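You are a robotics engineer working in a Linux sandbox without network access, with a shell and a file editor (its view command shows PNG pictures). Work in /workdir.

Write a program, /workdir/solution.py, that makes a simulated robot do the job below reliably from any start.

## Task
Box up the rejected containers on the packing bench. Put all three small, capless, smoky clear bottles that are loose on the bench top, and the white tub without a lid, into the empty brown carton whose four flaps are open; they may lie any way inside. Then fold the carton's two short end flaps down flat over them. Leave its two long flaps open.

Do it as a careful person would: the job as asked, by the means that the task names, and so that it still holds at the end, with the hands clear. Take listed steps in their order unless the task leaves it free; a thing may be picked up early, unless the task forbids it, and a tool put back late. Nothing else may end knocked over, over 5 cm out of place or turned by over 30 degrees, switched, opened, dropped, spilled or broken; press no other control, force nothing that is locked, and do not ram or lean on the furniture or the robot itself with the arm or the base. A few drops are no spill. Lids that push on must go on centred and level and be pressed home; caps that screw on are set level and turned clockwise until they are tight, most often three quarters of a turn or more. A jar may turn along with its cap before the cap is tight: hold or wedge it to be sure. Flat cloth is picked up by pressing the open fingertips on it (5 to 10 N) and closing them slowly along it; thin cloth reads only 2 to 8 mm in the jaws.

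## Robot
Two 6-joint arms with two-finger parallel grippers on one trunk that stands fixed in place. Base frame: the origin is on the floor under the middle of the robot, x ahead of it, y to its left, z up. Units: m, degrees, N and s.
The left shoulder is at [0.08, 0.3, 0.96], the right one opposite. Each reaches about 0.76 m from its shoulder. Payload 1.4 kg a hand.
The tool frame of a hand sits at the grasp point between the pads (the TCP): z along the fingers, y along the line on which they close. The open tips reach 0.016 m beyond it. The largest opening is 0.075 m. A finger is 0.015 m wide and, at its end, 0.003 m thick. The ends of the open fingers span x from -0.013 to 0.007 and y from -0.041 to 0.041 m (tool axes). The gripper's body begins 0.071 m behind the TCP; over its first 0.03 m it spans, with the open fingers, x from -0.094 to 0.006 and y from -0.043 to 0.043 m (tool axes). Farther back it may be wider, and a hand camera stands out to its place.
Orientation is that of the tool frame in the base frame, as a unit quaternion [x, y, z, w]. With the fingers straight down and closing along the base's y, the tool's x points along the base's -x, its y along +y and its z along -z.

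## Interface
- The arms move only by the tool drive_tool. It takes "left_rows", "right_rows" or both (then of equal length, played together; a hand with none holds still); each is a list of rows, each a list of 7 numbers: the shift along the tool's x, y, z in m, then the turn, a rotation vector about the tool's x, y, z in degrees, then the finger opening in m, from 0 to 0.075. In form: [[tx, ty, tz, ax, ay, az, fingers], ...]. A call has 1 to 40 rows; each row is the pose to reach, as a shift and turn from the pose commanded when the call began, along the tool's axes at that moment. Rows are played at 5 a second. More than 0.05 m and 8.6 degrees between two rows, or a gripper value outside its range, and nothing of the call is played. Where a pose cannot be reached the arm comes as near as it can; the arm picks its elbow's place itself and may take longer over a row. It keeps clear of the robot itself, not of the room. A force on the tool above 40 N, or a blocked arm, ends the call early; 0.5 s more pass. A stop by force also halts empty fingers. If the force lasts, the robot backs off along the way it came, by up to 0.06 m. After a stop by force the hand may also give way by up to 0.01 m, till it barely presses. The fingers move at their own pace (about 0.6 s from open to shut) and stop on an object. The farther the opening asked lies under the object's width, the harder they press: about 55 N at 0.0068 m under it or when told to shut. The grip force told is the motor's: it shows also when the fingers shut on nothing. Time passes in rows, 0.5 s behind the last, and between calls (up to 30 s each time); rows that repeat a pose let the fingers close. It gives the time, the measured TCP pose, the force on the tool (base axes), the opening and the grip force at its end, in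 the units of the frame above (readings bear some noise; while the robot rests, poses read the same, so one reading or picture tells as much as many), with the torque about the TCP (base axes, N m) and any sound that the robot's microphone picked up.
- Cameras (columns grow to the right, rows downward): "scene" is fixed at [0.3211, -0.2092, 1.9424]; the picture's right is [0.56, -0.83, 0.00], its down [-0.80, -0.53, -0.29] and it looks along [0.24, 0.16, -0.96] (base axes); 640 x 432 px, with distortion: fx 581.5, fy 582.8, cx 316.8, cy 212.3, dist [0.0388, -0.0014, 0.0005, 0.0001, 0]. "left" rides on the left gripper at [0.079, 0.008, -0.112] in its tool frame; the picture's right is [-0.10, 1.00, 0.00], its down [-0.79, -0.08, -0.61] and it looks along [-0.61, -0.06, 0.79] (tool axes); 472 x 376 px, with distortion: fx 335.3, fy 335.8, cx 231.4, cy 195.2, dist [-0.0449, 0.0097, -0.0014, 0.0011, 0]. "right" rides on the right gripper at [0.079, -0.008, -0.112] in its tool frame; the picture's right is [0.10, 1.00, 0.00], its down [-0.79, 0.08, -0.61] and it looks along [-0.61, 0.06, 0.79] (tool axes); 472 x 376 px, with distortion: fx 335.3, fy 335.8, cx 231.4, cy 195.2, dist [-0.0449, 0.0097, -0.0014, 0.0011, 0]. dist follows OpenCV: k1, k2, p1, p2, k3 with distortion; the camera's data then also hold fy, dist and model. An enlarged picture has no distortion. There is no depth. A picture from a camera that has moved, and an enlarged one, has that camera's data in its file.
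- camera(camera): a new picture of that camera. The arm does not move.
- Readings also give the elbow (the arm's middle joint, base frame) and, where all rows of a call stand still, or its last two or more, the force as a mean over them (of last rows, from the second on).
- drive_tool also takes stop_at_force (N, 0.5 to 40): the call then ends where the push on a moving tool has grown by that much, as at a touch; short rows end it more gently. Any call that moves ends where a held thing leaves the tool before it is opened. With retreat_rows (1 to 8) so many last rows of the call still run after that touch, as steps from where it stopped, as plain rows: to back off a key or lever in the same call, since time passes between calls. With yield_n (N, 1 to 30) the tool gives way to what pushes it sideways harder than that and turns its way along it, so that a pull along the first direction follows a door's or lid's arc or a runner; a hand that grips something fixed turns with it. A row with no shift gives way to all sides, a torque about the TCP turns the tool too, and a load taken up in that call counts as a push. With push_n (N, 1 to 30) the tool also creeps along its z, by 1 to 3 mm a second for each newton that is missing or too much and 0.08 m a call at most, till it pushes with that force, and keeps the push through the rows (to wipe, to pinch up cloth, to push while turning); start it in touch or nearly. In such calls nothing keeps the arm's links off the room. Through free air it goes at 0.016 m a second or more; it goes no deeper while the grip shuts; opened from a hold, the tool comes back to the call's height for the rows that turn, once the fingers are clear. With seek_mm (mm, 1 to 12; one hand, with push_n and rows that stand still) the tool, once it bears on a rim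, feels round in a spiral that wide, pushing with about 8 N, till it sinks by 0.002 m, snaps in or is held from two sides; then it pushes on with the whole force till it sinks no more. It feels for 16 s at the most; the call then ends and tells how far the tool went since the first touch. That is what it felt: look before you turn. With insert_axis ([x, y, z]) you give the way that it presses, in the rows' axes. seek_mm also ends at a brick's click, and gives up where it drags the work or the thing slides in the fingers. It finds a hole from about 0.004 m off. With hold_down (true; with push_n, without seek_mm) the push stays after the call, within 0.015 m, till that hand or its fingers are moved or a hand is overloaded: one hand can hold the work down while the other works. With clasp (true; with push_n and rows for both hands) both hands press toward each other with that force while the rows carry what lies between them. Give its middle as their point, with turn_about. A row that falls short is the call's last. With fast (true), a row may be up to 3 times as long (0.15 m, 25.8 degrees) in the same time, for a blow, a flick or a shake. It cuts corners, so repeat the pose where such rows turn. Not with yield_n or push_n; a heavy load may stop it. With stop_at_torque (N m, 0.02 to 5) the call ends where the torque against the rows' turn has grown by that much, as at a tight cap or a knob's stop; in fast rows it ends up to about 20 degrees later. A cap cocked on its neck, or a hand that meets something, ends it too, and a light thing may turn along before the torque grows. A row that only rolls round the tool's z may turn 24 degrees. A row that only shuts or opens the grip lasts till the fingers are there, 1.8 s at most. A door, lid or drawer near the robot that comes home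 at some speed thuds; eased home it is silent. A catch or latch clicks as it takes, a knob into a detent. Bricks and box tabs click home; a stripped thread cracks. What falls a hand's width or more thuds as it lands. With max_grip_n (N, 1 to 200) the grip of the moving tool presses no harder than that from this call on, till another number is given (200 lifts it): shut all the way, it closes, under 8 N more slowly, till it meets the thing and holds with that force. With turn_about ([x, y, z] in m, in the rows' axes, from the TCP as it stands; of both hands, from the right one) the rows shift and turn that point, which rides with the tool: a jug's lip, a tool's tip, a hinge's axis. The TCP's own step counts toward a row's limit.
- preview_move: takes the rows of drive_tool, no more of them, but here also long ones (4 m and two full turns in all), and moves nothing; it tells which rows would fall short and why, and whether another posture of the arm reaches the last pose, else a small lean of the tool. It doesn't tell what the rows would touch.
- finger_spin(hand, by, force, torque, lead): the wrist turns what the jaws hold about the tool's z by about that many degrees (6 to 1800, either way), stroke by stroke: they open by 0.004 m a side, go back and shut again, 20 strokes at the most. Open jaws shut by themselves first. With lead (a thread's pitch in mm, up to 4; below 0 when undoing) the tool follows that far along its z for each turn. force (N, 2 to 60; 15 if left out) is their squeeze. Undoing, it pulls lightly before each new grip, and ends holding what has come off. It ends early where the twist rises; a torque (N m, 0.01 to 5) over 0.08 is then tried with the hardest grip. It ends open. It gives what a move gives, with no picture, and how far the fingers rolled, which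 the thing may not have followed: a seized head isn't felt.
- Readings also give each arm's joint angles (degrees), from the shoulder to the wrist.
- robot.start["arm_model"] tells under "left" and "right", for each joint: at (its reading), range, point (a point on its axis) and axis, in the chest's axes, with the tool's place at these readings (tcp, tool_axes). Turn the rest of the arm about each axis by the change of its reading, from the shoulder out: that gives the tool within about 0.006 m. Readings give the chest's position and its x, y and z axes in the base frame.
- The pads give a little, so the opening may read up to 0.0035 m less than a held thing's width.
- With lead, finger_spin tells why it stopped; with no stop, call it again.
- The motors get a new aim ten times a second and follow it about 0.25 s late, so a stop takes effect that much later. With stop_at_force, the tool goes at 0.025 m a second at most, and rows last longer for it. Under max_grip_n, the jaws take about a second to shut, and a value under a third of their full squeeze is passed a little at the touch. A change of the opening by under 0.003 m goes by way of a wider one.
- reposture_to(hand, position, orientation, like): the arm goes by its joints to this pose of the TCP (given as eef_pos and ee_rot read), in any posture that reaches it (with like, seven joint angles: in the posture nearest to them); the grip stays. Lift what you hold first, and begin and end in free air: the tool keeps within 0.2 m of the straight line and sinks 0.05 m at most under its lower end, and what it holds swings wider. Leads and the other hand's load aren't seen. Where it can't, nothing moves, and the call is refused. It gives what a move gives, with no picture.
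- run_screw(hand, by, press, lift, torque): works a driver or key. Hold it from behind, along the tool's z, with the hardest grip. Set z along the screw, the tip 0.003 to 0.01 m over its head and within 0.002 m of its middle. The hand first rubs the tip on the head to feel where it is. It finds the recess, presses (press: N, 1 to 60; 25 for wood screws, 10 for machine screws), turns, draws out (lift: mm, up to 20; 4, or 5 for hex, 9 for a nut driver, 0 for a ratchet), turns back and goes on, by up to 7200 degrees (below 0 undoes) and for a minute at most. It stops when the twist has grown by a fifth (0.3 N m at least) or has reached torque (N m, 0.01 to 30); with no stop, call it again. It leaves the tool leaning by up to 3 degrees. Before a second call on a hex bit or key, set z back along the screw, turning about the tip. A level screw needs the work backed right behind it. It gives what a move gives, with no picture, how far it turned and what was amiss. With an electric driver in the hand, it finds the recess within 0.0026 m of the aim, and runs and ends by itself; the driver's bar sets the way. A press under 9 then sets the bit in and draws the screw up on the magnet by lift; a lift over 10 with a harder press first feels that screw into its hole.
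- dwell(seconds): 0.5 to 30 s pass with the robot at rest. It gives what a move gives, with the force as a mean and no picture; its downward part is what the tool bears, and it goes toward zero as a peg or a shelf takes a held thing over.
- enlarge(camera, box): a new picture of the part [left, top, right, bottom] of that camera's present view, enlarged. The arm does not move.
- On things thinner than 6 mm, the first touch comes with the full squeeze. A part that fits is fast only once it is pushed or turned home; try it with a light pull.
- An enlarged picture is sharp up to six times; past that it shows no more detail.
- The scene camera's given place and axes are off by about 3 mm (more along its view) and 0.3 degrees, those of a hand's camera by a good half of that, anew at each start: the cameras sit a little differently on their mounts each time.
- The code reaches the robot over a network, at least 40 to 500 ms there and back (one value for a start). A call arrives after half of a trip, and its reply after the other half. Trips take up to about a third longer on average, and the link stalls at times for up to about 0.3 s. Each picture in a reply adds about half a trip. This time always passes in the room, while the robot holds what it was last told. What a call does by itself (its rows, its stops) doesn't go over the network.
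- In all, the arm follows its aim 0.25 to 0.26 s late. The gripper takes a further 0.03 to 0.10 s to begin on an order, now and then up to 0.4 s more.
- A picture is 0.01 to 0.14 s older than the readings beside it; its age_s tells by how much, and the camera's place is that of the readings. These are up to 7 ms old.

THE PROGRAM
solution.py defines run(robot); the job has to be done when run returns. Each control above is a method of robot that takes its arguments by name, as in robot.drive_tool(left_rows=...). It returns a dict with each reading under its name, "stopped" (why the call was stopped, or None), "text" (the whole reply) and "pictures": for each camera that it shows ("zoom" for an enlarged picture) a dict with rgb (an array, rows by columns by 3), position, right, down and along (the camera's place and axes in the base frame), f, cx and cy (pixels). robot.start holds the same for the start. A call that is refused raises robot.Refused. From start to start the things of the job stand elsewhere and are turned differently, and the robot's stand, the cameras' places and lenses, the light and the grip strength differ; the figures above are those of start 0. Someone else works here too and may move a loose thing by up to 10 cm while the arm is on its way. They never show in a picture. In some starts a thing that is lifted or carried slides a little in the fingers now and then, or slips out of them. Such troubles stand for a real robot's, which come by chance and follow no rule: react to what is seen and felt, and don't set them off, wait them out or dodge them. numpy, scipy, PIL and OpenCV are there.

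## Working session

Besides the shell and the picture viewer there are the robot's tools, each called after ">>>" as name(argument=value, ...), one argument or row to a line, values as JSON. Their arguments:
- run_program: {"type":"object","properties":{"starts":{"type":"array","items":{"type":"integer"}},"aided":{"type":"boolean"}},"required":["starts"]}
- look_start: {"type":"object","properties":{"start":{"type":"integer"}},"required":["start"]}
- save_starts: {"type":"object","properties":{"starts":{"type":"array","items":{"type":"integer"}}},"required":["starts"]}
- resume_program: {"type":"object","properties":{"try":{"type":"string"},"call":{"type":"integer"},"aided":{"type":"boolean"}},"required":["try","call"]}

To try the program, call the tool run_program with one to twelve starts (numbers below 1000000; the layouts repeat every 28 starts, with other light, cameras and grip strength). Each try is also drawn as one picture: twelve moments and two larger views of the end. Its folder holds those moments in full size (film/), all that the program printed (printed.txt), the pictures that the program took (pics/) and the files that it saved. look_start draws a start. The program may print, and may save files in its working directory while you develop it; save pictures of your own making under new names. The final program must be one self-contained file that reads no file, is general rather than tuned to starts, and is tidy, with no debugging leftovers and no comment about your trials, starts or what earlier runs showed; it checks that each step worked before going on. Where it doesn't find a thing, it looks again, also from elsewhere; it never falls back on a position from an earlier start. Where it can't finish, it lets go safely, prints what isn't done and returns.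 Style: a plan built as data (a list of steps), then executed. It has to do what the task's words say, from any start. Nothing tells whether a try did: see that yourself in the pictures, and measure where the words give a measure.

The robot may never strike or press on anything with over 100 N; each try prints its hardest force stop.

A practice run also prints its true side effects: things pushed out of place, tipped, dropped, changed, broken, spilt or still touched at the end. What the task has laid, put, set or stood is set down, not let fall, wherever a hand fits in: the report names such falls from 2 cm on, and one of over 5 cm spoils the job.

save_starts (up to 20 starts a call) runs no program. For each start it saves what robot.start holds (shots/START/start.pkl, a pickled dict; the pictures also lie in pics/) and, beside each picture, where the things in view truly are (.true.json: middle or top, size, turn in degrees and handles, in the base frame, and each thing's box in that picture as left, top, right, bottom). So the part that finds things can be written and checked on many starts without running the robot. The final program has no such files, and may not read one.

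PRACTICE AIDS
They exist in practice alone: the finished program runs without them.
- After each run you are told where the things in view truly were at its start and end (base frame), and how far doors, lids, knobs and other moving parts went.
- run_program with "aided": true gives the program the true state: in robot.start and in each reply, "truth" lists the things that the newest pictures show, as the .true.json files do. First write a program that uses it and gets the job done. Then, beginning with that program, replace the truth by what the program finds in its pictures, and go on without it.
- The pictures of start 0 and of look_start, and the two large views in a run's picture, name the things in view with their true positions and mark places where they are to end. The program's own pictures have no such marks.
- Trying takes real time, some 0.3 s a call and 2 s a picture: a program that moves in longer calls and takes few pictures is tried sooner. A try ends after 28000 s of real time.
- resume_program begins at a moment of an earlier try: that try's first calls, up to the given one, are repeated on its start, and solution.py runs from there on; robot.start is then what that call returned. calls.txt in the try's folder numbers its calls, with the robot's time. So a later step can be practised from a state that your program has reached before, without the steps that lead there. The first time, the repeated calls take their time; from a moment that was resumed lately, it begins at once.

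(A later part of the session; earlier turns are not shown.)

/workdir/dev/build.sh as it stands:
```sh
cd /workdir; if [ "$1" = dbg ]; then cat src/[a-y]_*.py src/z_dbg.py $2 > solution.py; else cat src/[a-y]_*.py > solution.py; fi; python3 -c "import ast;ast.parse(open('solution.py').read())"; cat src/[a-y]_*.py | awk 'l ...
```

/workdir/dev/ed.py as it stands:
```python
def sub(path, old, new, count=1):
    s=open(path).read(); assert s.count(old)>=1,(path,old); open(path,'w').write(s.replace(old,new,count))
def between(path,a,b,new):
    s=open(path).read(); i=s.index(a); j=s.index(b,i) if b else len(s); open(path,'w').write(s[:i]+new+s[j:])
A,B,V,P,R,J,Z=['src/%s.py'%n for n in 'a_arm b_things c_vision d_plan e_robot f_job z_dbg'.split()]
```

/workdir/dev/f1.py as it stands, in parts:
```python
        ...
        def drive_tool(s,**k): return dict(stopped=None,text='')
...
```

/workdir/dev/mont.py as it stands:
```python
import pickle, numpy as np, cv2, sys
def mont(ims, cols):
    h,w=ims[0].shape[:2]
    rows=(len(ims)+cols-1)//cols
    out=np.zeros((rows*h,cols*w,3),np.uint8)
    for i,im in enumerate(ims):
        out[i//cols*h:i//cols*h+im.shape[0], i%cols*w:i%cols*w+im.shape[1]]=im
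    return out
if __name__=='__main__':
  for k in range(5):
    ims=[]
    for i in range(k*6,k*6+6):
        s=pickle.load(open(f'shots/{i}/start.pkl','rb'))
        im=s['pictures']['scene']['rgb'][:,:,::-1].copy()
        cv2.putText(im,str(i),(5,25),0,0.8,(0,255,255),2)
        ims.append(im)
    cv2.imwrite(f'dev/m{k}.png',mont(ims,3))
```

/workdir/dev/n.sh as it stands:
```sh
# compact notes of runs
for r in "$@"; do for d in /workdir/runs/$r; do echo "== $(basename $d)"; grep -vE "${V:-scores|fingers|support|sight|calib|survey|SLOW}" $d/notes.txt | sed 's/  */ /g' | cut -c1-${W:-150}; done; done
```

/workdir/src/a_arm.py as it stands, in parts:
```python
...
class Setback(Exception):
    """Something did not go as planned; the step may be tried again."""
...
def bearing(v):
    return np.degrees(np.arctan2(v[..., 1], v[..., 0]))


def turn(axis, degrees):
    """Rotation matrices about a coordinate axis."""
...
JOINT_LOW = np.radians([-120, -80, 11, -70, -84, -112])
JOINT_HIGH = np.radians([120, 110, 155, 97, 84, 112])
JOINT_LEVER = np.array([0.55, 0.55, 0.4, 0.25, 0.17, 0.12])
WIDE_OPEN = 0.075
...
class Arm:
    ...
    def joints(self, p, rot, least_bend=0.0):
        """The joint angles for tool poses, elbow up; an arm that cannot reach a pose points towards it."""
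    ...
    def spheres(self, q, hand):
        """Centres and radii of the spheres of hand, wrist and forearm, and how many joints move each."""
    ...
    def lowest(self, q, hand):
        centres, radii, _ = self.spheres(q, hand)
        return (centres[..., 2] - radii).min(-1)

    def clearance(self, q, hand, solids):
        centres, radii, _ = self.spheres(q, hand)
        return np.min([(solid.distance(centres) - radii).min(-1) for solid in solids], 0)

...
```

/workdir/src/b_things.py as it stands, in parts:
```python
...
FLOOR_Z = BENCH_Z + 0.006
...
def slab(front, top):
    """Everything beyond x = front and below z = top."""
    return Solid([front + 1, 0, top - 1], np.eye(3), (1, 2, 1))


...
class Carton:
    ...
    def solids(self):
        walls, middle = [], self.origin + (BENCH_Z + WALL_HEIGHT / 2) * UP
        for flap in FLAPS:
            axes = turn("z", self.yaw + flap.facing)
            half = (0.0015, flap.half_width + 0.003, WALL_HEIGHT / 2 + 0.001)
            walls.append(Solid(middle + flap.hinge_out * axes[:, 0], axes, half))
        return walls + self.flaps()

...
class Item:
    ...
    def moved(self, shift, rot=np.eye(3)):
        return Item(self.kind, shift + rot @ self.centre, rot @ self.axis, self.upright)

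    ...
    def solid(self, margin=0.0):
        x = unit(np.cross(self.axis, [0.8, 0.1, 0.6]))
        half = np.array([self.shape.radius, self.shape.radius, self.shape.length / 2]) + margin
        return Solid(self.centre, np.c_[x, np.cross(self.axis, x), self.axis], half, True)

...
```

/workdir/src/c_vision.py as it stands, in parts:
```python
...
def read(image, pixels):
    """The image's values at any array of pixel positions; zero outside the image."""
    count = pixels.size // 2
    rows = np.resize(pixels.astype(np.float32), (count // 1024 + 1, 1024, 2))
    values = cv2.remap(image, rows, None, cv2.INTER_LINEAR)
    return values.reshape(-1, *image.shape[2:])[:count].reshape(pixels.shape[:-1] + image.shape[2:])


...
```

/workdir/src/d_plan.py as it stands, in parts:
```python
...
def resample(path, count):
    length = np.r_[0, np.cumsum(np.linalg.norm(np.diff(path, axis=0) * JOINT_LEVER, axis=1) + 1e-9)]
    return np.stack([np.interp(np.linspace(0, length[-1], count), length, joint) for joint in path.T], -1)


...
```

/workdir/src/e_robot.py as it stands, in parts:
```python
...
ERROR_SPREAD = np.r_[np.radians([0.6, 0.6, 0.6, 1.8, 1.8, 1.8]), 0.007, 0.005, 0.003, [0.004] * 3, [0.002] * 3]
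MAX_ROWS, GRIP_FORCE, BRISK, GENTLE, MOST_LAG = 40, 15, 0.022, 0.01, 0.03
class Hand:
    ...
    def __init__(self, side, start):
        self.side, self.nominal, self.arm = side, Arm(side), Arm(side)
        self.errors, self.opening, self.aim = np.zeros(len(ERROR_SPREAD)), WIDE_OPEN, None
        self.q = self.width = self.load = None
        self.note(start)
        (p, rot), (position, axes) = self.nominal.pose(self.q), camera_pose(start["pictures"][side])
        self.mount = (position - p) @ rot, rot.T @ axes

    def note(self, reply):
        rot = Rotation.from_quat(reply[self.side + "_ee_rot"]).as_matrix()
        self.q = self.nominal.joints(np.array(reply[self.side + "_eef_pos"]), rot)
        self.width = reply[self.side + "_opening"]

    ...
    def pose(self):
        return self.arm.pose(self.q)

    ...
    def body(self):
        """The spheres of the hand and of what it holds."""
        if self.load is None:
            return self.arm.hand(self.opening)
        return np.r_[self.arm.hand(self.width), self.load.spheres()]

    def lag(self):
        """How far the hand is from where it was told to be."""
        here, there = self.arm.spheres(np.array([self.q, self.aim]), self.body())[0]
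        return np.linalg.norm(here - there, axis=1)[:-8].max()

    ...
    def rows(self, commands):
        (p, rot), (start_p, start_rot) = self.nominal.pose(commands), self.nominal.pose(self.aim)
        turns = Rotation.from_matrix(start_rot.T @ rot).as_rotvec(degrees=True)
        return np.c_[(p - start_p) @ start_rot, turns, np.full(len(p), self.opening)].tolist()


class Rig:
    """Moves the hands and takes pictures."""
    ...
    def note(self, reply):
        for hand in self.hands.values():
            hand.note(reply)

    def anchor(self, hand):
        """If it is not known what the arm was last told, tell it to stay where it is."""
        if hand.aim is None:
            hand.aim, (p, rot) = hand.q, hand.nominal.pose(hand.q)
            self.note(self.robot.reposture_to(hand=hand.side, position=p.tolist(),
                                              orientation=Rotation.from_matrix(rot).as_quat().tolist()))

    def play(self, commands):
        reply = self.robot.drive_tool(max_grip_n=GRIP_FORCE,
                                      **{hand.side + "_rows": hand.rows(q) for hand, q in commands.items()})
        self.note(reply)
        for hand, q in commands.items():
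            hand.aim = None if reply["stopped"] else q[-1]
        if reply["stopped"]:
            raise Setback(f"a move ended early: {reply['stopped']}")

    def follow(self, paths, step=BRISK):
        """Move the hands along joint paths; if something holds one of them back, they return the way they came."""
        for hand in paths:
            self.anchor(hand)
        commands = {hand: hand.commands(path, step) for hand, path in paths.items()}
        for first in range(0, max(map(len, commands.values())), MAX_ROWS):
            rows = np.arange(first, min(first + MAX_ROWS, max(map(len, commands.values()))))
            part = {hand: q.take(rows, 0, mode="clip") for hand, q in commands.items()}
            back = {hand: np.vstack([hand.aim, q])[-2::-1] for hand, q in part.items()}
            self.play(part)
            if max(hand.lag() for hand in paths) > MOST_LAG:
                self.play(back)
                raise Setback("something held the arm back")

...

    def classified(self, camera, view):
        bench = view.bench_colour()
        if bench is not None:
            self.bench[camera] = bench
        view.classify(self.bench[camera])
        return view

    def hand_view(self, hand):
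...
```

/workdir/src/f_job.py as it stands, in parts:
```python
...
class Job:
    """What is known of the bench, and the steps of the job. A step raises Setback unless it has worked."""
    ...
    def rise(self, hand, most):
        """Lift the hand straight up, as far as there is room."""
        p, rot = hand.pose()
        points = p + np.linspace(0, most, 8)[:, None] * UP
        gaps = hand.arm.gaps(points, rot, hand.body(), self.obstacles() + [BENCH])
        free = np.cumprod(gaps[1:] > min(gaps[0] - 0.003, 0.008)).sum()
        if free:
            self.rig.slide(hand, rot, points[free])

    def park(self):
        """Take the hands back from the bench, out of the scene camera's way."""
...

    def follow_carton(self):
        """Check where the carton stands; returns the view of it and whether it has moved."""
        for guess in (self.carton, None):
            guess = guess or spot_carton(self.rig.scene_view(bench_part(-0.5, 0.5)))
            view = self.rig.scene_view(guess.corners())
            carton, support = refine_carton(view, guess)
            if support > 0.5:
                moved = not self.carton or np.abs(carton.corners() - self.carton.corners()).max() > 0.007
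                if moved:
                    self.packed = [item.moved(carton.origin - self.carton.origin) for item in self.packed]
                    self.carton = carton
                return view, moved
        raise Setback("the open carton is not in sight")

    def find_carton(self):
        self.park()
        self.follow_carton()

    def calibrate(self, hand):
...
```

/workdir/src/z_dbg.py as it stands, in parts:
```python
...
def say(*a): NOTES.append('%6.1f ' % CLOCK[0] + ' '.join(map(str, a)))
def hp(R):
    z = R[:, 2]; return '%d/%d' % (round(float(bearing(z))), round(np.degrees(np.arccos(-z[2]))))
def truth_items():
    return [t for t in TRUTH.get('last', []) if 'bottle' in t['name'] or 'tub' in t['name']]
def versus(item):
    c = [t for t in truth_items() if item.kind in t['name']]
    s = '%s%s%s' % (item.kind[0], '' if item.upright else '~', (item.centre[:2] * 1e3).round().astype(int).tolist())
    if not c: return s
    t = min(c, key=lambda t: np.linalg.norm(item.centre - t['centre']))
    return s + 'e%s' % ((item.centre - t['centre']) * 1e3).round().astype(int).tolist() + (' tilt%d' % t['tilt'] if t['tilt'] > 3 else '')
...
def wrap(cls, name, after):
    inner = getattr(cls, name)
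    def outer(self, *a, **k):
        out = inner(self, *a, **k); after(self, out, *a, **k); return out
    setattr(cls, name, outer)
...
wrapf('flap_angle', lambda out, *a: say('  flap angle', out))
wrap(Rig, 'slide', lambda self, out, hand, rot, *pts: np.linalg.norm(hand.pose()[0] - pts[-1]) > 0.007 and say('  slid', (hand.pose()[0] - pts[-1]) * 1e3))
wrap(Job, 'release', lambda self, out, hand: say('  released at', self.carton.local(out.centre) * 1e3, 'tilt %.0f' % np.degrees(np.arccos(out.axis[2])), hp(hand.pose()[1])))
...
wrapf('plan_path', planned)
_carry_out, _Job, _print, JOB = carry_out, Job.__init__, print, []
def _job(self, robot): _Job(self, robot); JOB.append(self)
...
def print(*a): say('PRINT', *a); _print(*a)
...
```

View /workdir/runs/010_start30/film.png

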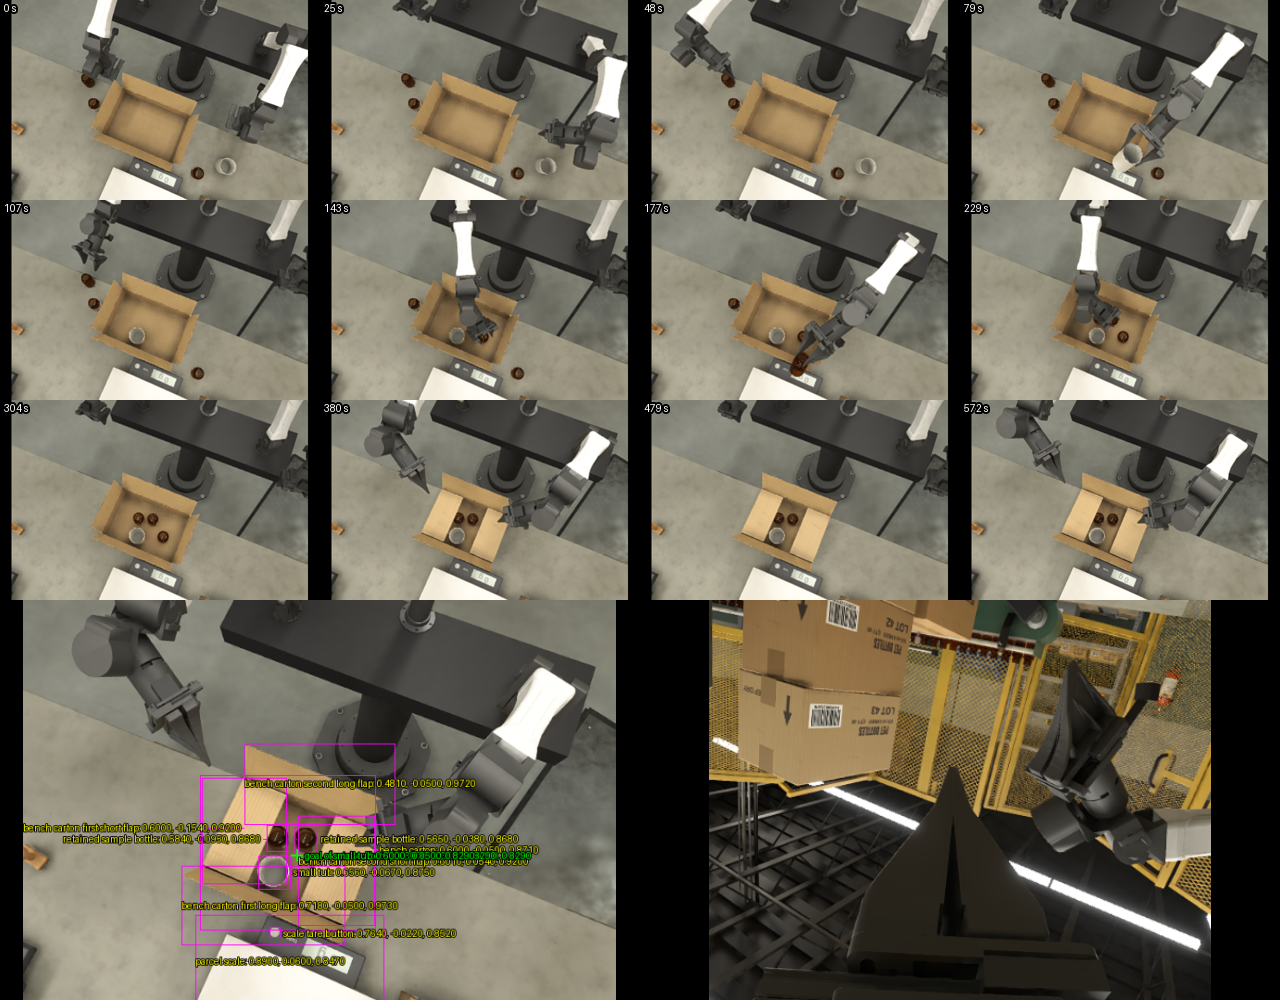

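```bash
cd /workdir; grep -E "STOP|REFUSED" runs/010_start30/notes.txt | cut -c1-420 | head -5; awk '$1>276' runs/010_start30/notes.txt | grep -E "track|slid" | sed 's/  */ /g' | head; python3 - <<'E'
exec(open('dev/common.py').read())
T=pickle.load(open('runs/010_start30/log.pkl','rb'))['track']
k=[i for i,t in enumerate(T) if t[4]][-1]
for side,q,goal,aim,ld in T[k-2:k+9]: print(side[0],int(ld),'q',np.degrees(q).round(1),'aim',np.degrees(aim).round(1))
E
awk '$2>230 && $2<310' runs/010_start30/calls.txt | tr '\n' ';'
```

```text
 235.7 STOP drive_tool None ["right hand out of reach, approached as far as the arm can: row 1 (row 1: the arm can't take that pose from this posture; short by 0.0 m and 3.0 degrees)"]
 276.5 track right [ -5. -3.2 -11.7] [ -0.5 -8.4 19.4 -13.1 1.3 0.1]
 279.1 slid [-6.5 -4.9 -1.9]
 294.8 track right [-5.4 -5.6 -6.8] [ -0.7 -8.3 18. -11.7 1.5 -0.2]
 297.4 slid [-7.7 -6.4 -1.3]
 316.1 track right [ -1.6 -2.4 -10.7] [ -0.8 0.7 4.6 -10.3 2.3 4.2]
 347.8 track right [ -3.6 -4. -16.4] [-0.8 -3.4 10.4 -8.6 1.7 0.3]
 349.1 slid [-4.8 -4.6 -3.3]
 366.6 track right [-6.8 -7.8 -7.2] [ -1.4 -9.3 19.9 -13.1 2.4 0.1]
 367.9 slid [-7.5 -8.1 -0.1]
 382.3 track right [-6.8 -8.5 -8. ] [ -1.5 -9.5 20.3 -13.2 2.4 0.1]
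r 1 q [  5.8  29.4  50.6  20.7  22.6 -27.4] aim [  5.9  29.9  50.6  20.4  23.  -28. ]
r 1 q [ 18.4  54.9  32.2  57.7  45.  -35.9] aim [ 18.7  54.9  32.8  57.2  44.6 -36.1]
r 1 q [ 18.6  54.7  38.3  50.5  45.5 -35.5] aim [ 18.7  55.   39.5  50.4  44.6 -35.8]
r 0 q [ 18.4  51.9  39.7  49.8  47.4 -36. ] aim [ 18.7  55.5  31.1  57.2  46.  -35.8]
r 0 q [ 17.4  47.5  30.1  59.1  49.4 -35.8] aim [ 18.1  56.3  11.8  71.5  47.8 -35.8]
r 0 q [ 16.7  42.9  33.6  57.4  51.5 -35.7] aim [ 17.3  52.   13.7  70.8  49.9 -35.8]
r 0 q [ 15.3  37.9  33.4  58.2  53.9 -35.7] aim [ 16.2  47.   14.9  70.2  52.1 -35.7]
l 0 q [ -1.9  25.6  87.   -1.1 -55.6  20.6] aim [ -2.1  26.4  86.9  -2.4 -56.1  20.3]
r 0 q [-11.9  34.   77.1   7.2  70.6 -27.1] aim [-11.   34.   73.1  17.8  68.6 -31.1]
l 0 q [-21.   41.1  47.2  48.6 -27.9  30.1] aim [-21.1  42.2  46.2  49.4 -27.6  30.3]
r 0 q [  7.3  40.4  49.8  51.9  39.3 -40. ] aim [  8.4  44.1  41.9  59.2  36.5 -40.1]
97 231.3 s drive_tool;98 232.6 s drive_tool;99 234.0 s drive_tool;100 235.7 s drive_tool;101 238.2 s drive_tool;102 239.5 s drive_tool;103 240.7 s drive_tool;104 248.6 s drive_tool;105 256.1 s drive_tool;106 259.2 s drive_tool;107 260.5 s drive_tool;108 267.5 s drive_tool;109 274.2 s drive_tool;110 276.5 s drive_tool;111 277.8 s drive_tool;112 279.1 s drive_tool;113 286.1 s drive_tool;114 292.5 s drive_tool;115 294.8 s drive_tool;116 296.1 s drive_tool;117 297.4 s drive_tool;118 303.5 s drive_tool;119 309.6 s drive_tool;
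```

```bash
cd /workdir; python3 - <<'E'
exec(open('dev/ed.py').read())
sub(R,'self.q = self.width = self.load = None','self.q = self.posture = self.width = self.load = None')
sub(R,'self.width = reply[self.side + "_opening"]','self.posture, self.width = list(reply[self.side + "_joint angles"]), reply[self.side + "_opening"]')
sub(R,'''position=p.tolist(),
''','''position=p.tolist(), like=hand.posture,
''')
between(R,'    def play(self','    def follow','''    def play(self, commands):
        """Play rows of joint commands. A call that is stopped or falls short changes the pose commanded."""
        for hand in commands:
            self.anchor(hand)
        reply = self.robot.drive_tool(max_grip_n=GRIP_FORCE,
                                      **{hand.side + "_rows": hand.rows(q) for hand, q in commands.items()})
        self.note(reply)
        held_back = False
        for hand, q in commands.items():
            held_back |= hand.distance_from(q[-1]) > MOST_LAG
            hand.aim = None if reply["stopped"] or "out of reach" in reply["text"] else q[-1]
        if reply["stopped"]:
            raise Setback(f"a move ended early: {reply['stopped']}")
        return not held_back

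''')
sub(R,'''            self.play(part)
            if max(hand.lag() for hand in paths) > MOST_LAG:
                self.play(back)
''','''            if not self.play(part):
                self.play(back)
                for hand in paths:
                    hand.aim = None
''')
sub(R,'''        for hand in paths:
            self.anchor(hand)
        commands =''','''        commands =''')
sub(R,'''    def lag(self):
        """How far the hand is from where it was told to be."""
        here, there = self.arm.spheres(np.array([self.q, self.aim]), self.body())[0]''','''    def distance_from(self, q):
        here, there = self.arm.spheres(np.array([self.q, q]), self.body())[0]''')
s=open(R).read(); print(s[s.index('    def anchor'):s.index('    def classified')])
E
```

```text
    def anchor(self, hand):
        """If it is not known what the arm was last told, tell it to stay where it is."""
        if hand.aim is None:
            hand.aim, (p, rot) = hand.q, hand.nominal.pose(hand.q)
            self.note(self.robot.reposture_to(hand=hand.side, position=p.tolist(), like=hand.posture,
                                              orientation=Rotation.from_matrix(rot).as_quat().tolist()))

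    def play(self, commands):
        """Play rows of joint commands. A call that is stopped or falls short changes the pose commanded."""
        for hand in commands:
            self.anchor(hand)
        reply = self.robot.drive_tool(max_grip_n=GRIP_FORCE,
                                      **{hand.side + "_rows": hand.rows(q) for hand, q in commands.items()})
        self.note(reply)
        held_back = False
        for hand, q in commands.items():
            held_back |= hand.distance_from(q[-1]) > MOST_LAG
            hand.aim = None if reply["stopped"] or "out of reach" in reply["text"] else q[-1]
        if reply["stopped"]:
            raise Setback(f"a move ended early: {reply['stopped']}")
        return not held_back

    def follow(self, paths, step=BRISK):
        """Move the hands along joint paths; if something holds one of them back, they return the way they came."""
        commands = {hand: hand.commands(path, step) for hand, path in paths.items()}
        for first in range(0, max(map(len, commands.values())), MAX_ROWS):
            rows = np.arange(first, min(first + MAX_ROWS, max(map(len, commands.values()))))
            part = {hand: q.take(rows, 0, mode="clip") for hand, q in commands.items()}
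            back = {hand: np.vstack([hand.aim, q])[-2::-1] for hand, q in part.items()}
            if not self.play(part):
                self.play(back)
                for hand in paths:
                    hand.aim = None
                raise Setback("something held the arm back")

    def slide(self, hand, rot, *points):
        """Move the TCP gently along straight lines through the points, and make up for what it falls short."""
        corners = [hand.pose()[0], *points]
        line = np.vstack([np.linspace(a, b, 6)[1:] for a, b in zip(corners, corners[1:])])
        path = np.clip(hand.arm.joints(line, rot, JOINT_LOW[2]), JOINT_LOW, JOINT_HIGH)
        self.follow({hand: path}, GENTLE)
        for _ in range(2):
            p = hand.pose()[0]
            short = hand.arm.pose(path[-1])[0][2] - p[2]
            if -0.014 < short < 0.02 and abs(short) > 0.004:
                shoulder = short / np.linalg.norm(p - hand.arm.base) * np.eye(6)[1]
                self.play({hand: hand.aim - shoulder * [[0.5], [1]]})

    def set_fingers(self, hand, opening):
        self.anchor(hand)
        hand.opening = opening
        self.play({hand: hand.aim[None]})
```

```bash
cd /workdir; python3 - <<'E'
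exec(open('dev/ed.py').read())
between(R,'    def anchor(self','    def classified','''    def anchor(self, hand):
        """Tell the arm to stay where it is, so that its commanded pose is known."""
        hand.aim, (p, rot) = hand.q, hand.nominal.pose(hand.q)
        self.note(self.robot.reposture_to(hand=hand.side, position=p.tolist(), like=hand.posture,
                                          orientation=Rotation.from_matrix(rot).as_quat().tolist()))

    def play(self, commands):
        """Play rows of joint commands in one call; returns whether the hands have kept up with them."""
        reply = self.robot.drive_tool(max_grip_n=GRIP_FORCE,
                                      **{hand.side + "_rows": hand.rows(q) for hand, q in commands.items()})
        self.note(reply)
        kept_up = all(hand.distance_from(q[-1]) < MOST_LAG for hand, q in commands.items())
        for hand, q in commands.items():
            hand.aim = q[-1]
            if reply["stopped"] or "out of reach" in reply["text"] or not kept_up:
                self.anchor(hand)
        if reply["stopped"]:
            raise Setback(f"a move ended early: {reply['stopped']}")
        return kept_up

    def drive(self, paths, step):
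        """Move along joint paths in as many calls as it takes; returns whether the hands have got to their ends."""
        commands = {hand: hand.commands(path, step) for hand, path in paths.items()}
        count = max(map(len, commands.values()))
        return all(self.play({hand: q.take(rows, 0, mode="clip") for hand, q in commands.items()})
                   for rows in np.split(np.arange(count), range(MAX_ROWS, count, MAX_ROWS)))

    def follow(self, paths, step=BRISK):
        """Move the hands along joint paths; if something holds one of them back, they return the way they came."""
        paths = {hand: resample(np.vstack([hand.q, path]), 300) for hand, path in paths.items()}
        if not self.drive(paths, step):
            reached = {hand: np.linalg.norm((path - hand.q) * JOINT_LEVER, axis=1).argmin()
                       for hand, path in paths.items()}
            self.drive({hand: path[reached[hand]::-1] for hand, path in paths.items()}, step)
            raise Setback("something held the arm back")

    def slide(self, hand, rot, *points):
        """Move the TCP gently along straight lines through the points."""
        corners = [hand.pose()[0], *points]
        line = np.vstack([np.linspace(a, b, 6)[1:] for a, b in zip(corners, corners[1:])])
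        self.follow({hand: np.clip(hand.arm.joints(line, rot, JOINT_LOW[2]), JOINT_LOW, JOINT_HIGH)}, GENTLE)

    def trim(self, hand, height):
        """Make up with the shoulder for the few millimetres by which friction has kept the TCP from a height."""
        for _ in range(2):
            p = hand.pose()[0]
            if 0.004 < abs(height - p[2]) < 0.02:
                shoulder = (p[2] - height) / np.linalg.norm(p - hand.arm.base) * np.eye(6)[1]
                self.play({hand: hand.aim + shoulder * [[0.5], [1]]})

    def set_fingers(self, hand, opening):
        hand.opening = opening
        self.play({hand: hand.aim[None]})

''')
sub(R,'''        self.errors, self.opening, self.aim = np.zeros(len(ERROR_SPREAD)), WIDE_OPEN, None
        self.q = self.posture = self.width = self.load = None
        self.note(start)
''','''        self.errors, self.opening = np.zeros(len(ERROR_SPREAD)), WIDE_OPEN
        self.q = self.posture = self.width = self.load = None
        self.note(start)
        self.aim = self.q
''')
sub(J,'''    def find_carton(self):
''','''    def find_carton(self):
        for hand in self.hands:
            self.rig.anchor(hand)
''')
sub(J,'''            self.rig.slide(hand, rot, points[free])
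''','''            self.rig.slide(hand, rot, points[free])
            self.rig.trim(hand, points[free, 2])
''')
sub(J,'''        p, rot = hand.pose()
        self.rig.set_fingers(hand, 0.0)''','''        self.rig.trim(hand, (item.centre + offset)[2])
        p, rot = hand.pose()
        self.rig.set_fingers(hand, 0.0)''')
sub(Z,"_carry_out, _Job,","""_release = Job.release
def release(self, hand):
    if 'truth' in self.rig.robot.start:
        self.rig.hand_view(hand); item = hand.load.moved(*hand.pose())
        say('  held', versus(item), 'drop %.0f' % (1e3 * (hand.arm.lowest(hand.q, hand.load.spheres()) - FLOOR_Z)), 'gaps', [int(1e3 * hand.arm.clearance(hand.q, hand.body(), s)) for s in (self.carton.solids(), [i.solid() for i in self.packed] + [slab(2, 0)])], 'lag', (hand.pose()[0] - hand.arm.pose(hand.aim)[0]) * 1e3)
    return _release(self, hand)
Job.release = release
_carry_out, _Job,""")
sub(Z,"wrap(Rig, 'slide', lambda self, out, hand, rot, *pts: np.linalg.norm(hand.pose()[0] - pts[-1]) > 0.007 and say('  slid', (hand.pose()[0] - pts[-1]) * 1e3))","wrap(Rig, 'trim', lambda self, out, hand, z: abs(hand.pose()[0][2] - z) > 0.005 and say('  trimmed %.0f' % ((hand.pose()[0][2] - z) * 1e3)))")
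E
sh dev/build.sh dbg
```

```text
1194
```

>>> run_program(
  starts=[30,37,40,42],
  aided=true,
)

```text
start 30: the program ran to its end; ended at 328 s after 130 calls; force stops 0; side effects: none; picture: runs/011_start30/film.png
truly, at the start (base frame, m): retained sample bottle middle [0.599, -0.298, 0.862], turned 156.0 degrees; bench carton middle [0.6, -0.05, 0.871], turned -90.0 degrees; retained sample bottle middle [0.696, 0.215, 0.862], turned -84.0 degrees; cracked bottle middle [0.511, -0.376, 0.862], turned 103.0 degrees; small tub middle [0.628, 0.306, 0.869], turned -78.0 degrees; bench carton first short flap middle [0.6, -0.212, 0.968], turned to 100.0 degrees (shut 0.0, open 115.0); bench carton second short flap middle [0.6, 0.114, 0.968], turned to 103.0 degrees (shut 0.0, open 115.0); bench carton second long flap middle [0.48, -0.05, 0.972], turned to 109.0 degrees (shut 0.0, open 115.0); tool drawer middle [0.624, -0.45, 0.695], slid to 0.0 (shut 0.0, open 0.36); bench carton first long flap middle [0.717, -0.05, 0.973], turned to 106.0 degrees (shut 0.0, open 115.0); packed carton first long flap middle [0.817, 0.418, 0.928], turned to 3.7 degrees (shut 0.0, open 115.0)
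truly, at the end (base frame, m): retained sample bottle middle [0.562, -0.033, 0.868], turned 154.0 degrees; bench carton middle [0.6, -0.05, 0.871], turned -90.0 degrees; retained sample bottle middle [0.59, -0.091, 0.868], turned -154.0 degrees; cracked bottle middle [0.616, 0.032, 0.868], turned 167.0 degrees; small tub middle [0.654, -0.065, 0.875], turned -103.0 degrees; bench carton first short flap middle [0.6, -0.154, 0.92], turned to -0.0 degrees (shut 0.0, open 115.0); bench carton second short flap middle [0.6, 0.054, 0.92], turned to -0.0 degrees (shut 0.0, open 115.0); bench carton second long flap middle [0.48, -0.05, 0.972], turned to 109.1 degrees (shut 0.0, open 115.0)
truly, parts that move: bench carton first short flap turns from 0 (shut) to 115 (open) degrees: 100 at the start, -0 to 100 on the way, -0 at the end; bench carton second short flap turns from 0 (shut) to 115 (open) degrees: 103 at the start, -0 to 103 on the way, -0 at the end; bench carton second long flap turns from 0 (shut) to 115 (open) degrees: 109 at the start, 109 to 109.1 on the way, 109.1 at the end; tool drawer slides from 0 (shut) to 360 (open) mm: 0 at the start, 0 to 0 on the way, 0 at the end; bench carton first long flap turns from 0 (shut) to 115 (open) degrees: 106 at the start, 106 to 106.1 on the way, 106.1 at the end; packed carton first long flap turns from 0 (shut) to 115 (open) degrees: 3.7 at the start, 3.7 to 3.7 on the way, 3.7 at the end; scale tare button slides from 0 (shut) to 5 (open) mm: -0 at the start, -0 to -0 on the way, -0 at the end; supply drawer slides from 0 (shut) to 360 (open) mm: 0 at the start, 0 to 0 on the way, 0 at the end
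pack container 4 of 4: the bottle is no longer where it was
The containers are in the carton and its short flaps are down.

start 37: the program ran to its end; ended at 279 s after 120 calls; force stops 0; side effects: none; picture: runs/011_start37/film.png
truly, at the start (base frame, m): retained sample bottle middle [0.517, -0.311, 0.862], turned 94.0 degrees; bench carton middle [0.596, 0.013, 0.871], turned 86.0 degrees; retained sample bottle middle [0.693, 0.241, 0.862], turned 157.0 degrees; cracked bottle middle [0.585, -0.392, 0.862], turned -162.0 degrees; small tub middle [0.625, 0.398, 0.869], turned 177.0 degrees; bench carton first short flap middle [0.606, 0.174, 0.968], turned to 100.0 degrees (shut 0.0, open 115.0); bench carton second short flap middle [0.586, -0.151, 0.968], turned to 103.0 degrees (shut 0.0, open 115.0); bench carton first long flap middle [0.479, 0.02, 0.973], turned to 106.0 degrees (shut 0.0, open 115.0); tool drawer middle [0.624, -0.4, 0.695], slid to 0.0 (shut 0.0, open 0.36); bench carton second long flap middle [0.715, 0.006, 0.972], turned to 109.0 degrees (shut 0.0, open 115.0)
truly, at the end (base frame, m): retained sample bottle middle [0.59, 0.089, 0.868], turned 173.0 degrees; bench carton middle [0.596, 0.013, 0.871], turned 87.0 degrees; retained sample bottle middle [0.636, -0.03, 0.868], turned 165.0 degrees; cracked bottle middle [0.636, 0.048, 0.868], turned -116.0 degrees; small tub middle [0.587, 0.021, 0.875], turned 102.0 degrees; bench carton first short flap middle [0.603, 0.117, 0.92], turned to -0.0 degrees (shut 0.0, open 115.0); bench carton second short flap middle [0.59, -0.091, 0.92], turned to -0.0 degrees (shut 0.0, open 115.0); bench carton first long flap middle [0.479, 0.02, 0.973],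 turned to 106.1 degrees (shut 0.0, open 115.0)
truly, parts that move: bench carton first short flap turns from 0 (shut) to 115 (open) degrees: 100 at the start, -0 to 100 on the way, -0 at the end; bench carton second short flap turns from 0 (shut) to 115 (open) degrees: 103 at the start, -0 to 103 on the way, -0 at the end; bench carton first long flap turns from 0 (shut) to 115 (open) degrees: 106 at the start, 106 to 106.1 on the way, 106.1 at the end; tool drawer slides from 0 (shut) to 360 (open) mm: 0 at the start, 0 to 0 on the way, 0 at the end; bench carton second long flap turns from 0 (shut) to 115 (open) degrees: 109 at the start, 109 to 109.1 on the way, 109.1 at the end; packed carton first long flap turns from 0 (shut) to 115 (open) degrees: 3.7 at the start, 3.7 to 3.7 on the way, 3.7 at the end; packed carton second short flap turns from 0 (shut) to 115 (open) degrees: -0 at the start, -0 to -0 on the way, -0 at the end; packed carton second long flap turns from 0 (shut) to 115 (open) degrees: 6.7 at the start, 6.7 to 6.7 on the way, 6.7 at the end
The containers are in the carton and its short flaps are down.

start 40: the program ran to its end; ended at 298 s after 117 calls; force stops 0; side effects: none; picture: runs/011_start40/film.png
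truly, at the start (base frame, m): retained sample bottle middle [0.597, -0.269, 0.862], turned 63.0 degrees; bench carton middle [0.604, -0.028, 0.871], turned 95.0 degrees; retained sample bottle middle [0.57, 0.22, 0.862], turned -172.0 degrees; cracked bottle middle [0.625, -0.432, 0.862], turned -106.0 degrees; small tub middle [0.511, 0.369, 0.869], turned 98.0 degrees; bench carton first short flap middle [0.591, 0.133, 0.968], turned to 100.0 degrees (shut 0.0, open 115.0); bench carton second short flap middle [0.617, -0.192, 0.968], turned to 103.0 degrees (shut 0.0, open 115.0); bench carton first long flap middle [0.487, -0.037, 0.973], turned to 106.0 degrees (shut 0.0, open 115.0); tool drawer middle [0.624, -0.4, 0.695], slid to 0.0 (shut 0.0, open 0.36); bench carton second long flap middle [0.723, -0.018, 0.972], turned to 109.0 degrees (shut 0.0, open 115.0)
truly, at the end (base frame, m): retained sample bottle middle [0.567, -0.029, 0.868], turned 83.0 degrees; bench carton middle [0.604, -0.028, 0.871], turned 95.0 degrees; retained sample bottle middle [0.61, -0.08, 0.868], turned 138.0 degrees; cracked bottle middle [0.603, 0.053, 0.868], turned -14.0 degrees; small tub middle [0.643, -0.009, 0.875], turned 54.0 degrees; bench carton first short flap middle [0.596, 0.076, 0.92], turned to -0.0 degrees (shut 0.0, open 115.0); bench carton second short flap middle [0.613, -0.132, 0.92], turned to -0.0 degrees (shut 0.0, open 115.0); bench carton first long flap middle [0.487, -0.037, 0.973], turned to 106.1 degrees (shut 0.0, open 115.0)
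truly, parts that move: bench carton first short flap turns from 0 (shut) to 115 (open) degrees: 100 at the start, -0 to 100 on the way, -0 at the end; bench carton second short flap turns from 0 (shut) to 115 (open) degrees: 103 at the start, -0 to 103 on the way, -0 at the end; bench carton first long flap turns from 0 (shut) to 115 (open) degrees: 106 at the start, 106 to 106.1 on the way, 106.1 at the end; tool drawer slides from 0 (shut) to 360 (open) mm: 0 at the start, 0 to 0 on the way, 0 at the end; bench carton second long flap turns from 0 (shut) to 115 (open) degrees: 109 at the start, 109 to 109.2 on the way, 109.2 at the end; scale tare button slides from 0 (shut) to 5 (open) mm: -0 at the start, -0 to -0 on the way, -0 at the end; packed carton first long flap turns from 0 (shut) to 115 (open) degrees: 3.7 at the start, 3.7 to 3.7 on the way, 3.7 at the end; packed carton second short flap turns from 0 (shut) to 115 (open) degrees: -0 at the start, -0 to -0 on the way, -0 at the end
The containers are in the carton and its short flaps are down.

start 42: the program ran to its end; ended at 258 s after 117 calls; force stops 0; side effects: none; picture: runs/011_start42/film.png
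truly, at the start (base frame, m): retained sample bottle middle [0.64, -0.433, 0.862], turned -100.0 degrees; bench carton middle [0.587, -0.025, 0.871], turned 86.0 degrees; retained sample bottle middle [0.547, 0.187, 0.862], turned 114.0 degrees; cracked bottle middle [0.541, -0.321, 0.862], turned 46.0 degrees; small tub middle [0.564, 0.428, 0.869], turned -163.0 degrees; bench carton first short flap middle [0.597, 0.136, 0.968], turned to 100.0 degrees (shut 0.0, open 115.0); bench carton second short flap middle [0.576, -0.189, 0.968], turned to 103.0 degrees (shut 0.0, open 115.0); bench carton first long flap middle [0.47, -0.017, 0.973], turned to 106.0 degrees (shut 0.0, open 115.0); tool drawer middle [0.624, -0.45, 0.695], slid to 0.0 (shut 0.0, open 0.36); packed carton first long flap middle [0.817, 0.418, 0.928], turned to 3.7 degrees (shut 0.0, open 115.0)
truly, at the end (base frame, m): retained sample bottle middle [0.644, 0.057, 0.868], turned -12.0 degrees; bench carton middle [0.587, -0.025, 0.871], turned 86.0 degrees; retained sample bottle middle [0.566, -0.103, 0.868], turned 112.0 degrees; cracked bottle middle [0.582, 0.064, 0.868], turned 116.0 degrees; small tub middle [0.617, -0.02, 0.875], turned 122.0 degrees; bench carton first short flap middle [0.594, 0.079, 0.92], turned to -0.0 degrees (shut 0.0, open 115.0); bench carton second short flap middle [0.581, -0.129, 0.92], turned to -0.0 degrees (shut 0.0, open 115.0); bench carton first long flap middle [0.47, -0.017, 0.973], turned to 106.1 degrees (shut 0.0, open 115.0)
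truly, parts that move: bench carton first short flap turns from 0 (shut) to 115 (open) degrees: 100 at the start, -0 to 100 on the way, -0 at the end; bench carton second short flap turns from 0 (shut) to 115 (open) degrees: 103 at the start, -0 to 103 on the way, -0 at the end; bench carton first long flap turns from 0 (shut) to 115 (open) degrees: 106 at the start, 106 to 106.1 on the way, 106.1 at the end; tool drawer slides from 0 (shut) to 360 (open) mm: 0 at the start, 0 to 0 on the way, 0 at the end; packed carton first long flap turns from 0 (shut) to 115 (open) degrees: 3.7 at the start, 3.7 to 3.7 on the way, 3.7 at the end; bench carton second long flap turns from 0 (shut) to 115 (open) degrees: 109 at the start, 109 to 109.1 on the way, 109.1 at the end; packed carton second short flap turns from 0 (shut) to 115 (open) degrees: -0 at the start, -0 to -0 on the way, -0 at the end; packed carton second long flap turns from 0 (shut) to 115 (open) degrees: 6.7 at the start, 6.7 to 6.7 on the way, 6.7 at the end
The containers are in the carton and its short flaps are down.
```

```bash
cd /workdir; V='scores|fingers|support|sight|calib|survey|SLOW|carton now|flaps|grasp|released|flap angle' sh dev/n.sh '011_*'; grep -B4 -A3 'PRINT pack' runs/011_start30/notes.txt | sed 's/  */ /g' | cut -c1-150
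```

```text
== 011_start30
 90.3 held t[662, -70]e[8, -6, 7] drop 5 gaps [8, 1551] lag [ 0.4 -2.6 9. ]
 139.4 held b[618, 38]e[2, 5, 6] drop 6 gaps [23, 28] lag [ 1.7 1.1 -1.7]
 189.0 held b[586, -98]e[0, -7, 3] tilt5 drop 3 gaps [23, 18] lag [-0.1 -0. 8.9]
 209.5 PRINT pack container 4 of 4: the bottle is no longer where it was
 252.6 path gap 5
 267.3 held b[572, -21]e[1, 6, 4] tilt13 drop 5 gaps [25, 15] lag [ 1.8 1.1 11. ]
== 011_start37
 73.1 held t[595, -1]e[2, -10, 3] tilt13 drop 3 gaps [24, 1611] lag [ 0.4 0.9 -4.7]
 119.7 held b[587, 107]e[-1, 13, 6] tilt6 drop 7 gaps [30, 13] lag [ 1.1 -0.5 -0.8]
 167.3 held b[649, 59]e[6, 11, 7] tilt11 drop 8 gaps [24, 12] lag [ 3.7 2.6 14.6]
 216.7 held b[640, -32]e[2, 0, 2] tilt4 drop 2 gaps [21, 16] lag [ 0. -2.2 10. ]
== 011_start40
 88.5 held b[606, -93]e[-2, -9, 6] tilt5 drop 6 gaps [23, 1605] lag [ 1. 1.7 -6.4]
 136.2 held b[596, 57]e[-1, -1, 4] tilt13 drop 5 gaps [28, 15] lag [ 0.6 0.8 -3.5]
 140.0 path gap 3
 180.7 held t[646, -16]e[4, -7, 8] drop 8 gaps [19, 22] lag [ 1.4 -2.2 15.7]
 233.1 held b[570, -20]e[0, 1, 4] tilt12 drop 5 gaps [14, 14] lag [-1.2 0.7 -2.2]
== 011_start42
 75.5 held t[611, -34]e[-2, -8, 6] tilt9 drop 6 gaps [23, 1595] lag [ 0.4 -0.2 4.6]
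 119.8 held b[633, 65]e[-6, 6, 6] tilt8 drop 7 gaps [26, 17] lag [ 0.6 0.3 -1. ]
 161.3 held b[574, 84]e[-4, 17, 4] tilt6 drop 5 gaps [20, 18] lag [ 1.7 1.1 10.8]
 202.0 held b[560, -112]e[-6, -3, 3] tilt9 drop 6 gaps [23, 19] lag [ 1.3 1.8 -2.1]
 190.9 released at [-15.6 -44.3 873.1] tilt 5 -75/60
 202.4 scores b0.80 b0.75 b0.64 t0.78
 202.4 survey carton [601.3 -54. ] 0.0 e [ 1.3 -4. ] loose b[601, -299]e[2, -1, 0] packed b[618, 27]e[2, -5, 0] b[592, -96]e[2, -5, 0] t[656, -69]e[2,
 202.4 grasp right b[601, -299]e[2, -1, 0] 10/58 score 22
 209.5 PRINT pack container 4 of 4: the bottle is no longer where it was
 217.5 scores b0.80 b0.75 b-0.02 b~0.08 t0.78
 228.9 scores b0.02 b~0.24
 236.9 scores b0.67
```

```bash
cd /workdir; python3 - <<'E'
exec(open('dev/ed.py').read())
between(Z,"_release = Job.release","_carry_out, _Job,","""def held_note(self, hand, tag):
    if 'truth' in self.robot.start and hand.load is not None and hand.width > 0.02:
        view = self.hand_view(hand); p, rot = hand.pose(); item = hand.load.moved(p, rot); c = [t for t in truth_items() if item.kind in t['name']]
        if c:
            t = min(c, key=lambda t: np.linalg.norm(item.centre - t['centre'])); level = turn('z', bearing(rot[:, 2]))
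            say('  held', tag, hand.side[0], item.kind[0], hp(rot), 'true-believed fwd/left/up', (t['centre'] - item.centre) @ level * 1e3, 'tilt %.0f true %.0f' % (np.degrees(np.arccos(min(1, item.axis[2]))), t['tilt']), 'width', hand.width)
_slide = Rig.slide
def slide(self, hand, rot, *pts):
    held_note(self, hand, 'before'); _slide(self, hand, rot, *pts); held_note(self, hand, 'after ')
Rig.slide = slide
""")
E
sh dev/build.sh dbg
```

```text
1194
```

>>> run_program(
  starts=[43,44],
  aided=true,
)

```text
start 43: the program ran to its end; ended at 335 s after 128 calls; force stops 0; side effects: none; picture: runs/012_start43/film.png
truly, at the start (base frame, m): retained sample bottle middle [0.659, -0.298, 0.862], turned 164.0 degrees; bench carton middle [0.603, 0.024, 0.871], turned 95.0 degrees; retained sample bottle middle [0.597, 0.272, 0.862], turned -76.0 degrees; cracked bottle middle [0.56, -0.498, 0.862], turned -55.0 degrees; small tub middle [0.595, 0.358, 0.869], turned -79.0 degrees; bench carton first short flap middle [0.588, 0.185, 0.968], turned to 100.0 degrees (shut 0.0, open 115.0); bench carton second short flap middle [0.618, -0.14, 0.968], turned to 103.0 degrees (shut 0.0, open 115.0); tool drawer middle [0.624, -0.4, 0.695], slid to 0.0 (shut 0.0, open 0.36); bench carton first long flap middle [0.486, 0.013, 0.973], turned to 106.0 degrees (shut 0.0, open 115.0); bench carton second long flap middle [0.722, 0.035, 0.972], turned to 109.0 degrees (shut 0.0, open 115.0)
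truly, at the end (base frame, m): retained sample bottle middle [0.649, 0.019, 0.868], turned -127.0 degrees; bench carton middle [0.603, 0.024, 0.871], turned 95.0 degrees; retained sample bottle middle [0.566, -0.092, 0.868], turned -135.0 degrees; cracked bottle middle [0.602, 0.049, 0.868], turned 38.0 degrees; small tub middle [0.555, 0.02, 0.875], turned -142.0 degrees; bench carton first short flap middle [0.594, 0.128, 0.92], turned to -0.0 degrees (shut 0.0, open 115.0); bench carton second short flap middle [0.613, -0.08, 0.92], turned to -0.0 degrees (shut 0.0, open 115.0); bench carton first long flap middle [0.486, 0.013, 0.973], turned to 106.1 degrees (shut 0.0, open 115.0)
truly, parts that move: bench carton first short flap turns from 0 (shut) to 115 (open) degrees: 100 at the start, -0 to 100 on the way, -0 at the end; bench carton second short flap turns from 0 (shut) to 115 (open) degrees: 103 at the start, -0 to 103 on the way, -0 at the end; tool drawer slides from 0 (shut) to 360 (open) mm: 0 at the start, 0 to 0 on the way, 0 at the end; bench carton first long flap turns from 0 (shut) to 115 (open) degrees: 106 at the start, 106 to 106.1 on the way, 106.1 at the end; bench carton second long flap turns from 0 (shut) to 115 (open) degrees: 109 at the start, 109 to 109.2 on the way, 109.2 at the end; packed carton first long flap turns from 0 (shut) to 115 (open) degrees: 3.7 at the start, 3.7 to 3.7 on the way, 3.7 at the end; packed carton second short flap turns from 0 (shut) to 115 (open) degrees: -0 at the start, -0 to -0 on the way, -0 at the end; packed carton second long flap turns from 0 (shut) to 115 (open) degrees: 6.7 at the start, 6.7 to 6.7 on the way, 6.7 at the end
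The containers are in the carton and its short flaps are down.

start 44: the program ran to its end; ended at 260 s after 130 calls; force stops 0; side effects: none; picture: runs/012_start44/film.png
truly, at the start (base frame, m): retained sample bottle middle [0.509, -0.406, 0.862], turned -164.0 degrees; bench carton middle [0.556, -0.133, 0.871], turned 91.0 degrees; retained sample bottle middle [0.558, 0.297, 0.862], turned -66.0 degrees; cracked bottle middle [0.536, -0.488, 0.862], turned 68.0 degrees; small tub middle [0.625, 0.45, 0.869], turned 119.0 degrees; bench carton first short flap middle [0.554, 0.029, 0.968], turned to 100.0 degrees (shut 0.0, open 115.0); bench carton second short flap middle [0.558, -0.297, 0.968], turned to 103.0 degrees (shut 0.0, open 115.0); tool drawer middle [0.624, -0.45, 0.695], slid to 0.0 (shut 0.0, open 0.36); packed carton first long flap middle [0.817, 0.418, 0.928], turned to 3.7 degrees (shut 0.0, open 115.0); bench carton first long flap middle [0.439, -0.134, 0.973], turned to 106.0 degrees (shut 0.0, open 115.0)
truly, at the end (base frame, m): retained sample bottle middle [0.61, -0.049, 0.868], turned -55.0 degrees; bench carton middle [0.556, -0.133, 0.871], turned 91.0 degrees; retained sample bottle middle [0.548, -0.158, 0.868], turned -158.0 degrees; cracked bottle middle [0.534, -0.075, 0.868], turned -178.0 degrees; small tub middle [0.592, -0.109, 0.875], turned 62.0 degrees; bench carton first short flap middle [0.555, -0.029, 0.92], turned to -0.0 degrees (shut 0.0, open 115.0); bench carton second short flap middle [0.557, -0.237, 0.92], turned to -0.0 degrees (shut 0.0, open 115.0); bench carton first long flap middle [0.439, -0.134, 0.973], turned to 106.1 degrees (shut 0.0, open 115.0)
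truly, parts that move: bench carton first short flap turns from 0 (shut) to 115 (open) degrees: 100 at the start, -0 to 100 on the way, -0 at the end; bench carton second short flap turns from 0 (shut) to 115 (open) degrees: 103 at the start, -0 to 103 on the way, -0 at the end; tool drawer slides from 0 (shut) to 360 (open) mm: 0 at the start, 0 to 0 on the way, 0 at the end; packed carton first long flap turns from 0 (shut) to 115 (open) degrees: 3.7 at the start, 3.7 to 3.7 on the way, 3.7 at the end; bench carton first long flap turns from 0 (shut) to 115 (open) degrees: 106 at the start, 106 to 106.1 on the way, 106.1 at the end; bench carton second long flap turns from 0 (shut) to 115 (open) degrees: 109 at the start, 109 to 109.1 on the way, 109.1 at the end; scale tare button slides from 0 (shut) to 5 (open) mm: -0 at the start, -0 to -0 on the way, -0 at the end; packed carton second short flap turns from 0 (shut) to 115 (open) degrees: -0 at the start, -0 to -0 on the way, -0 at the end
The containers are in the carton and its short flaps are down.
```

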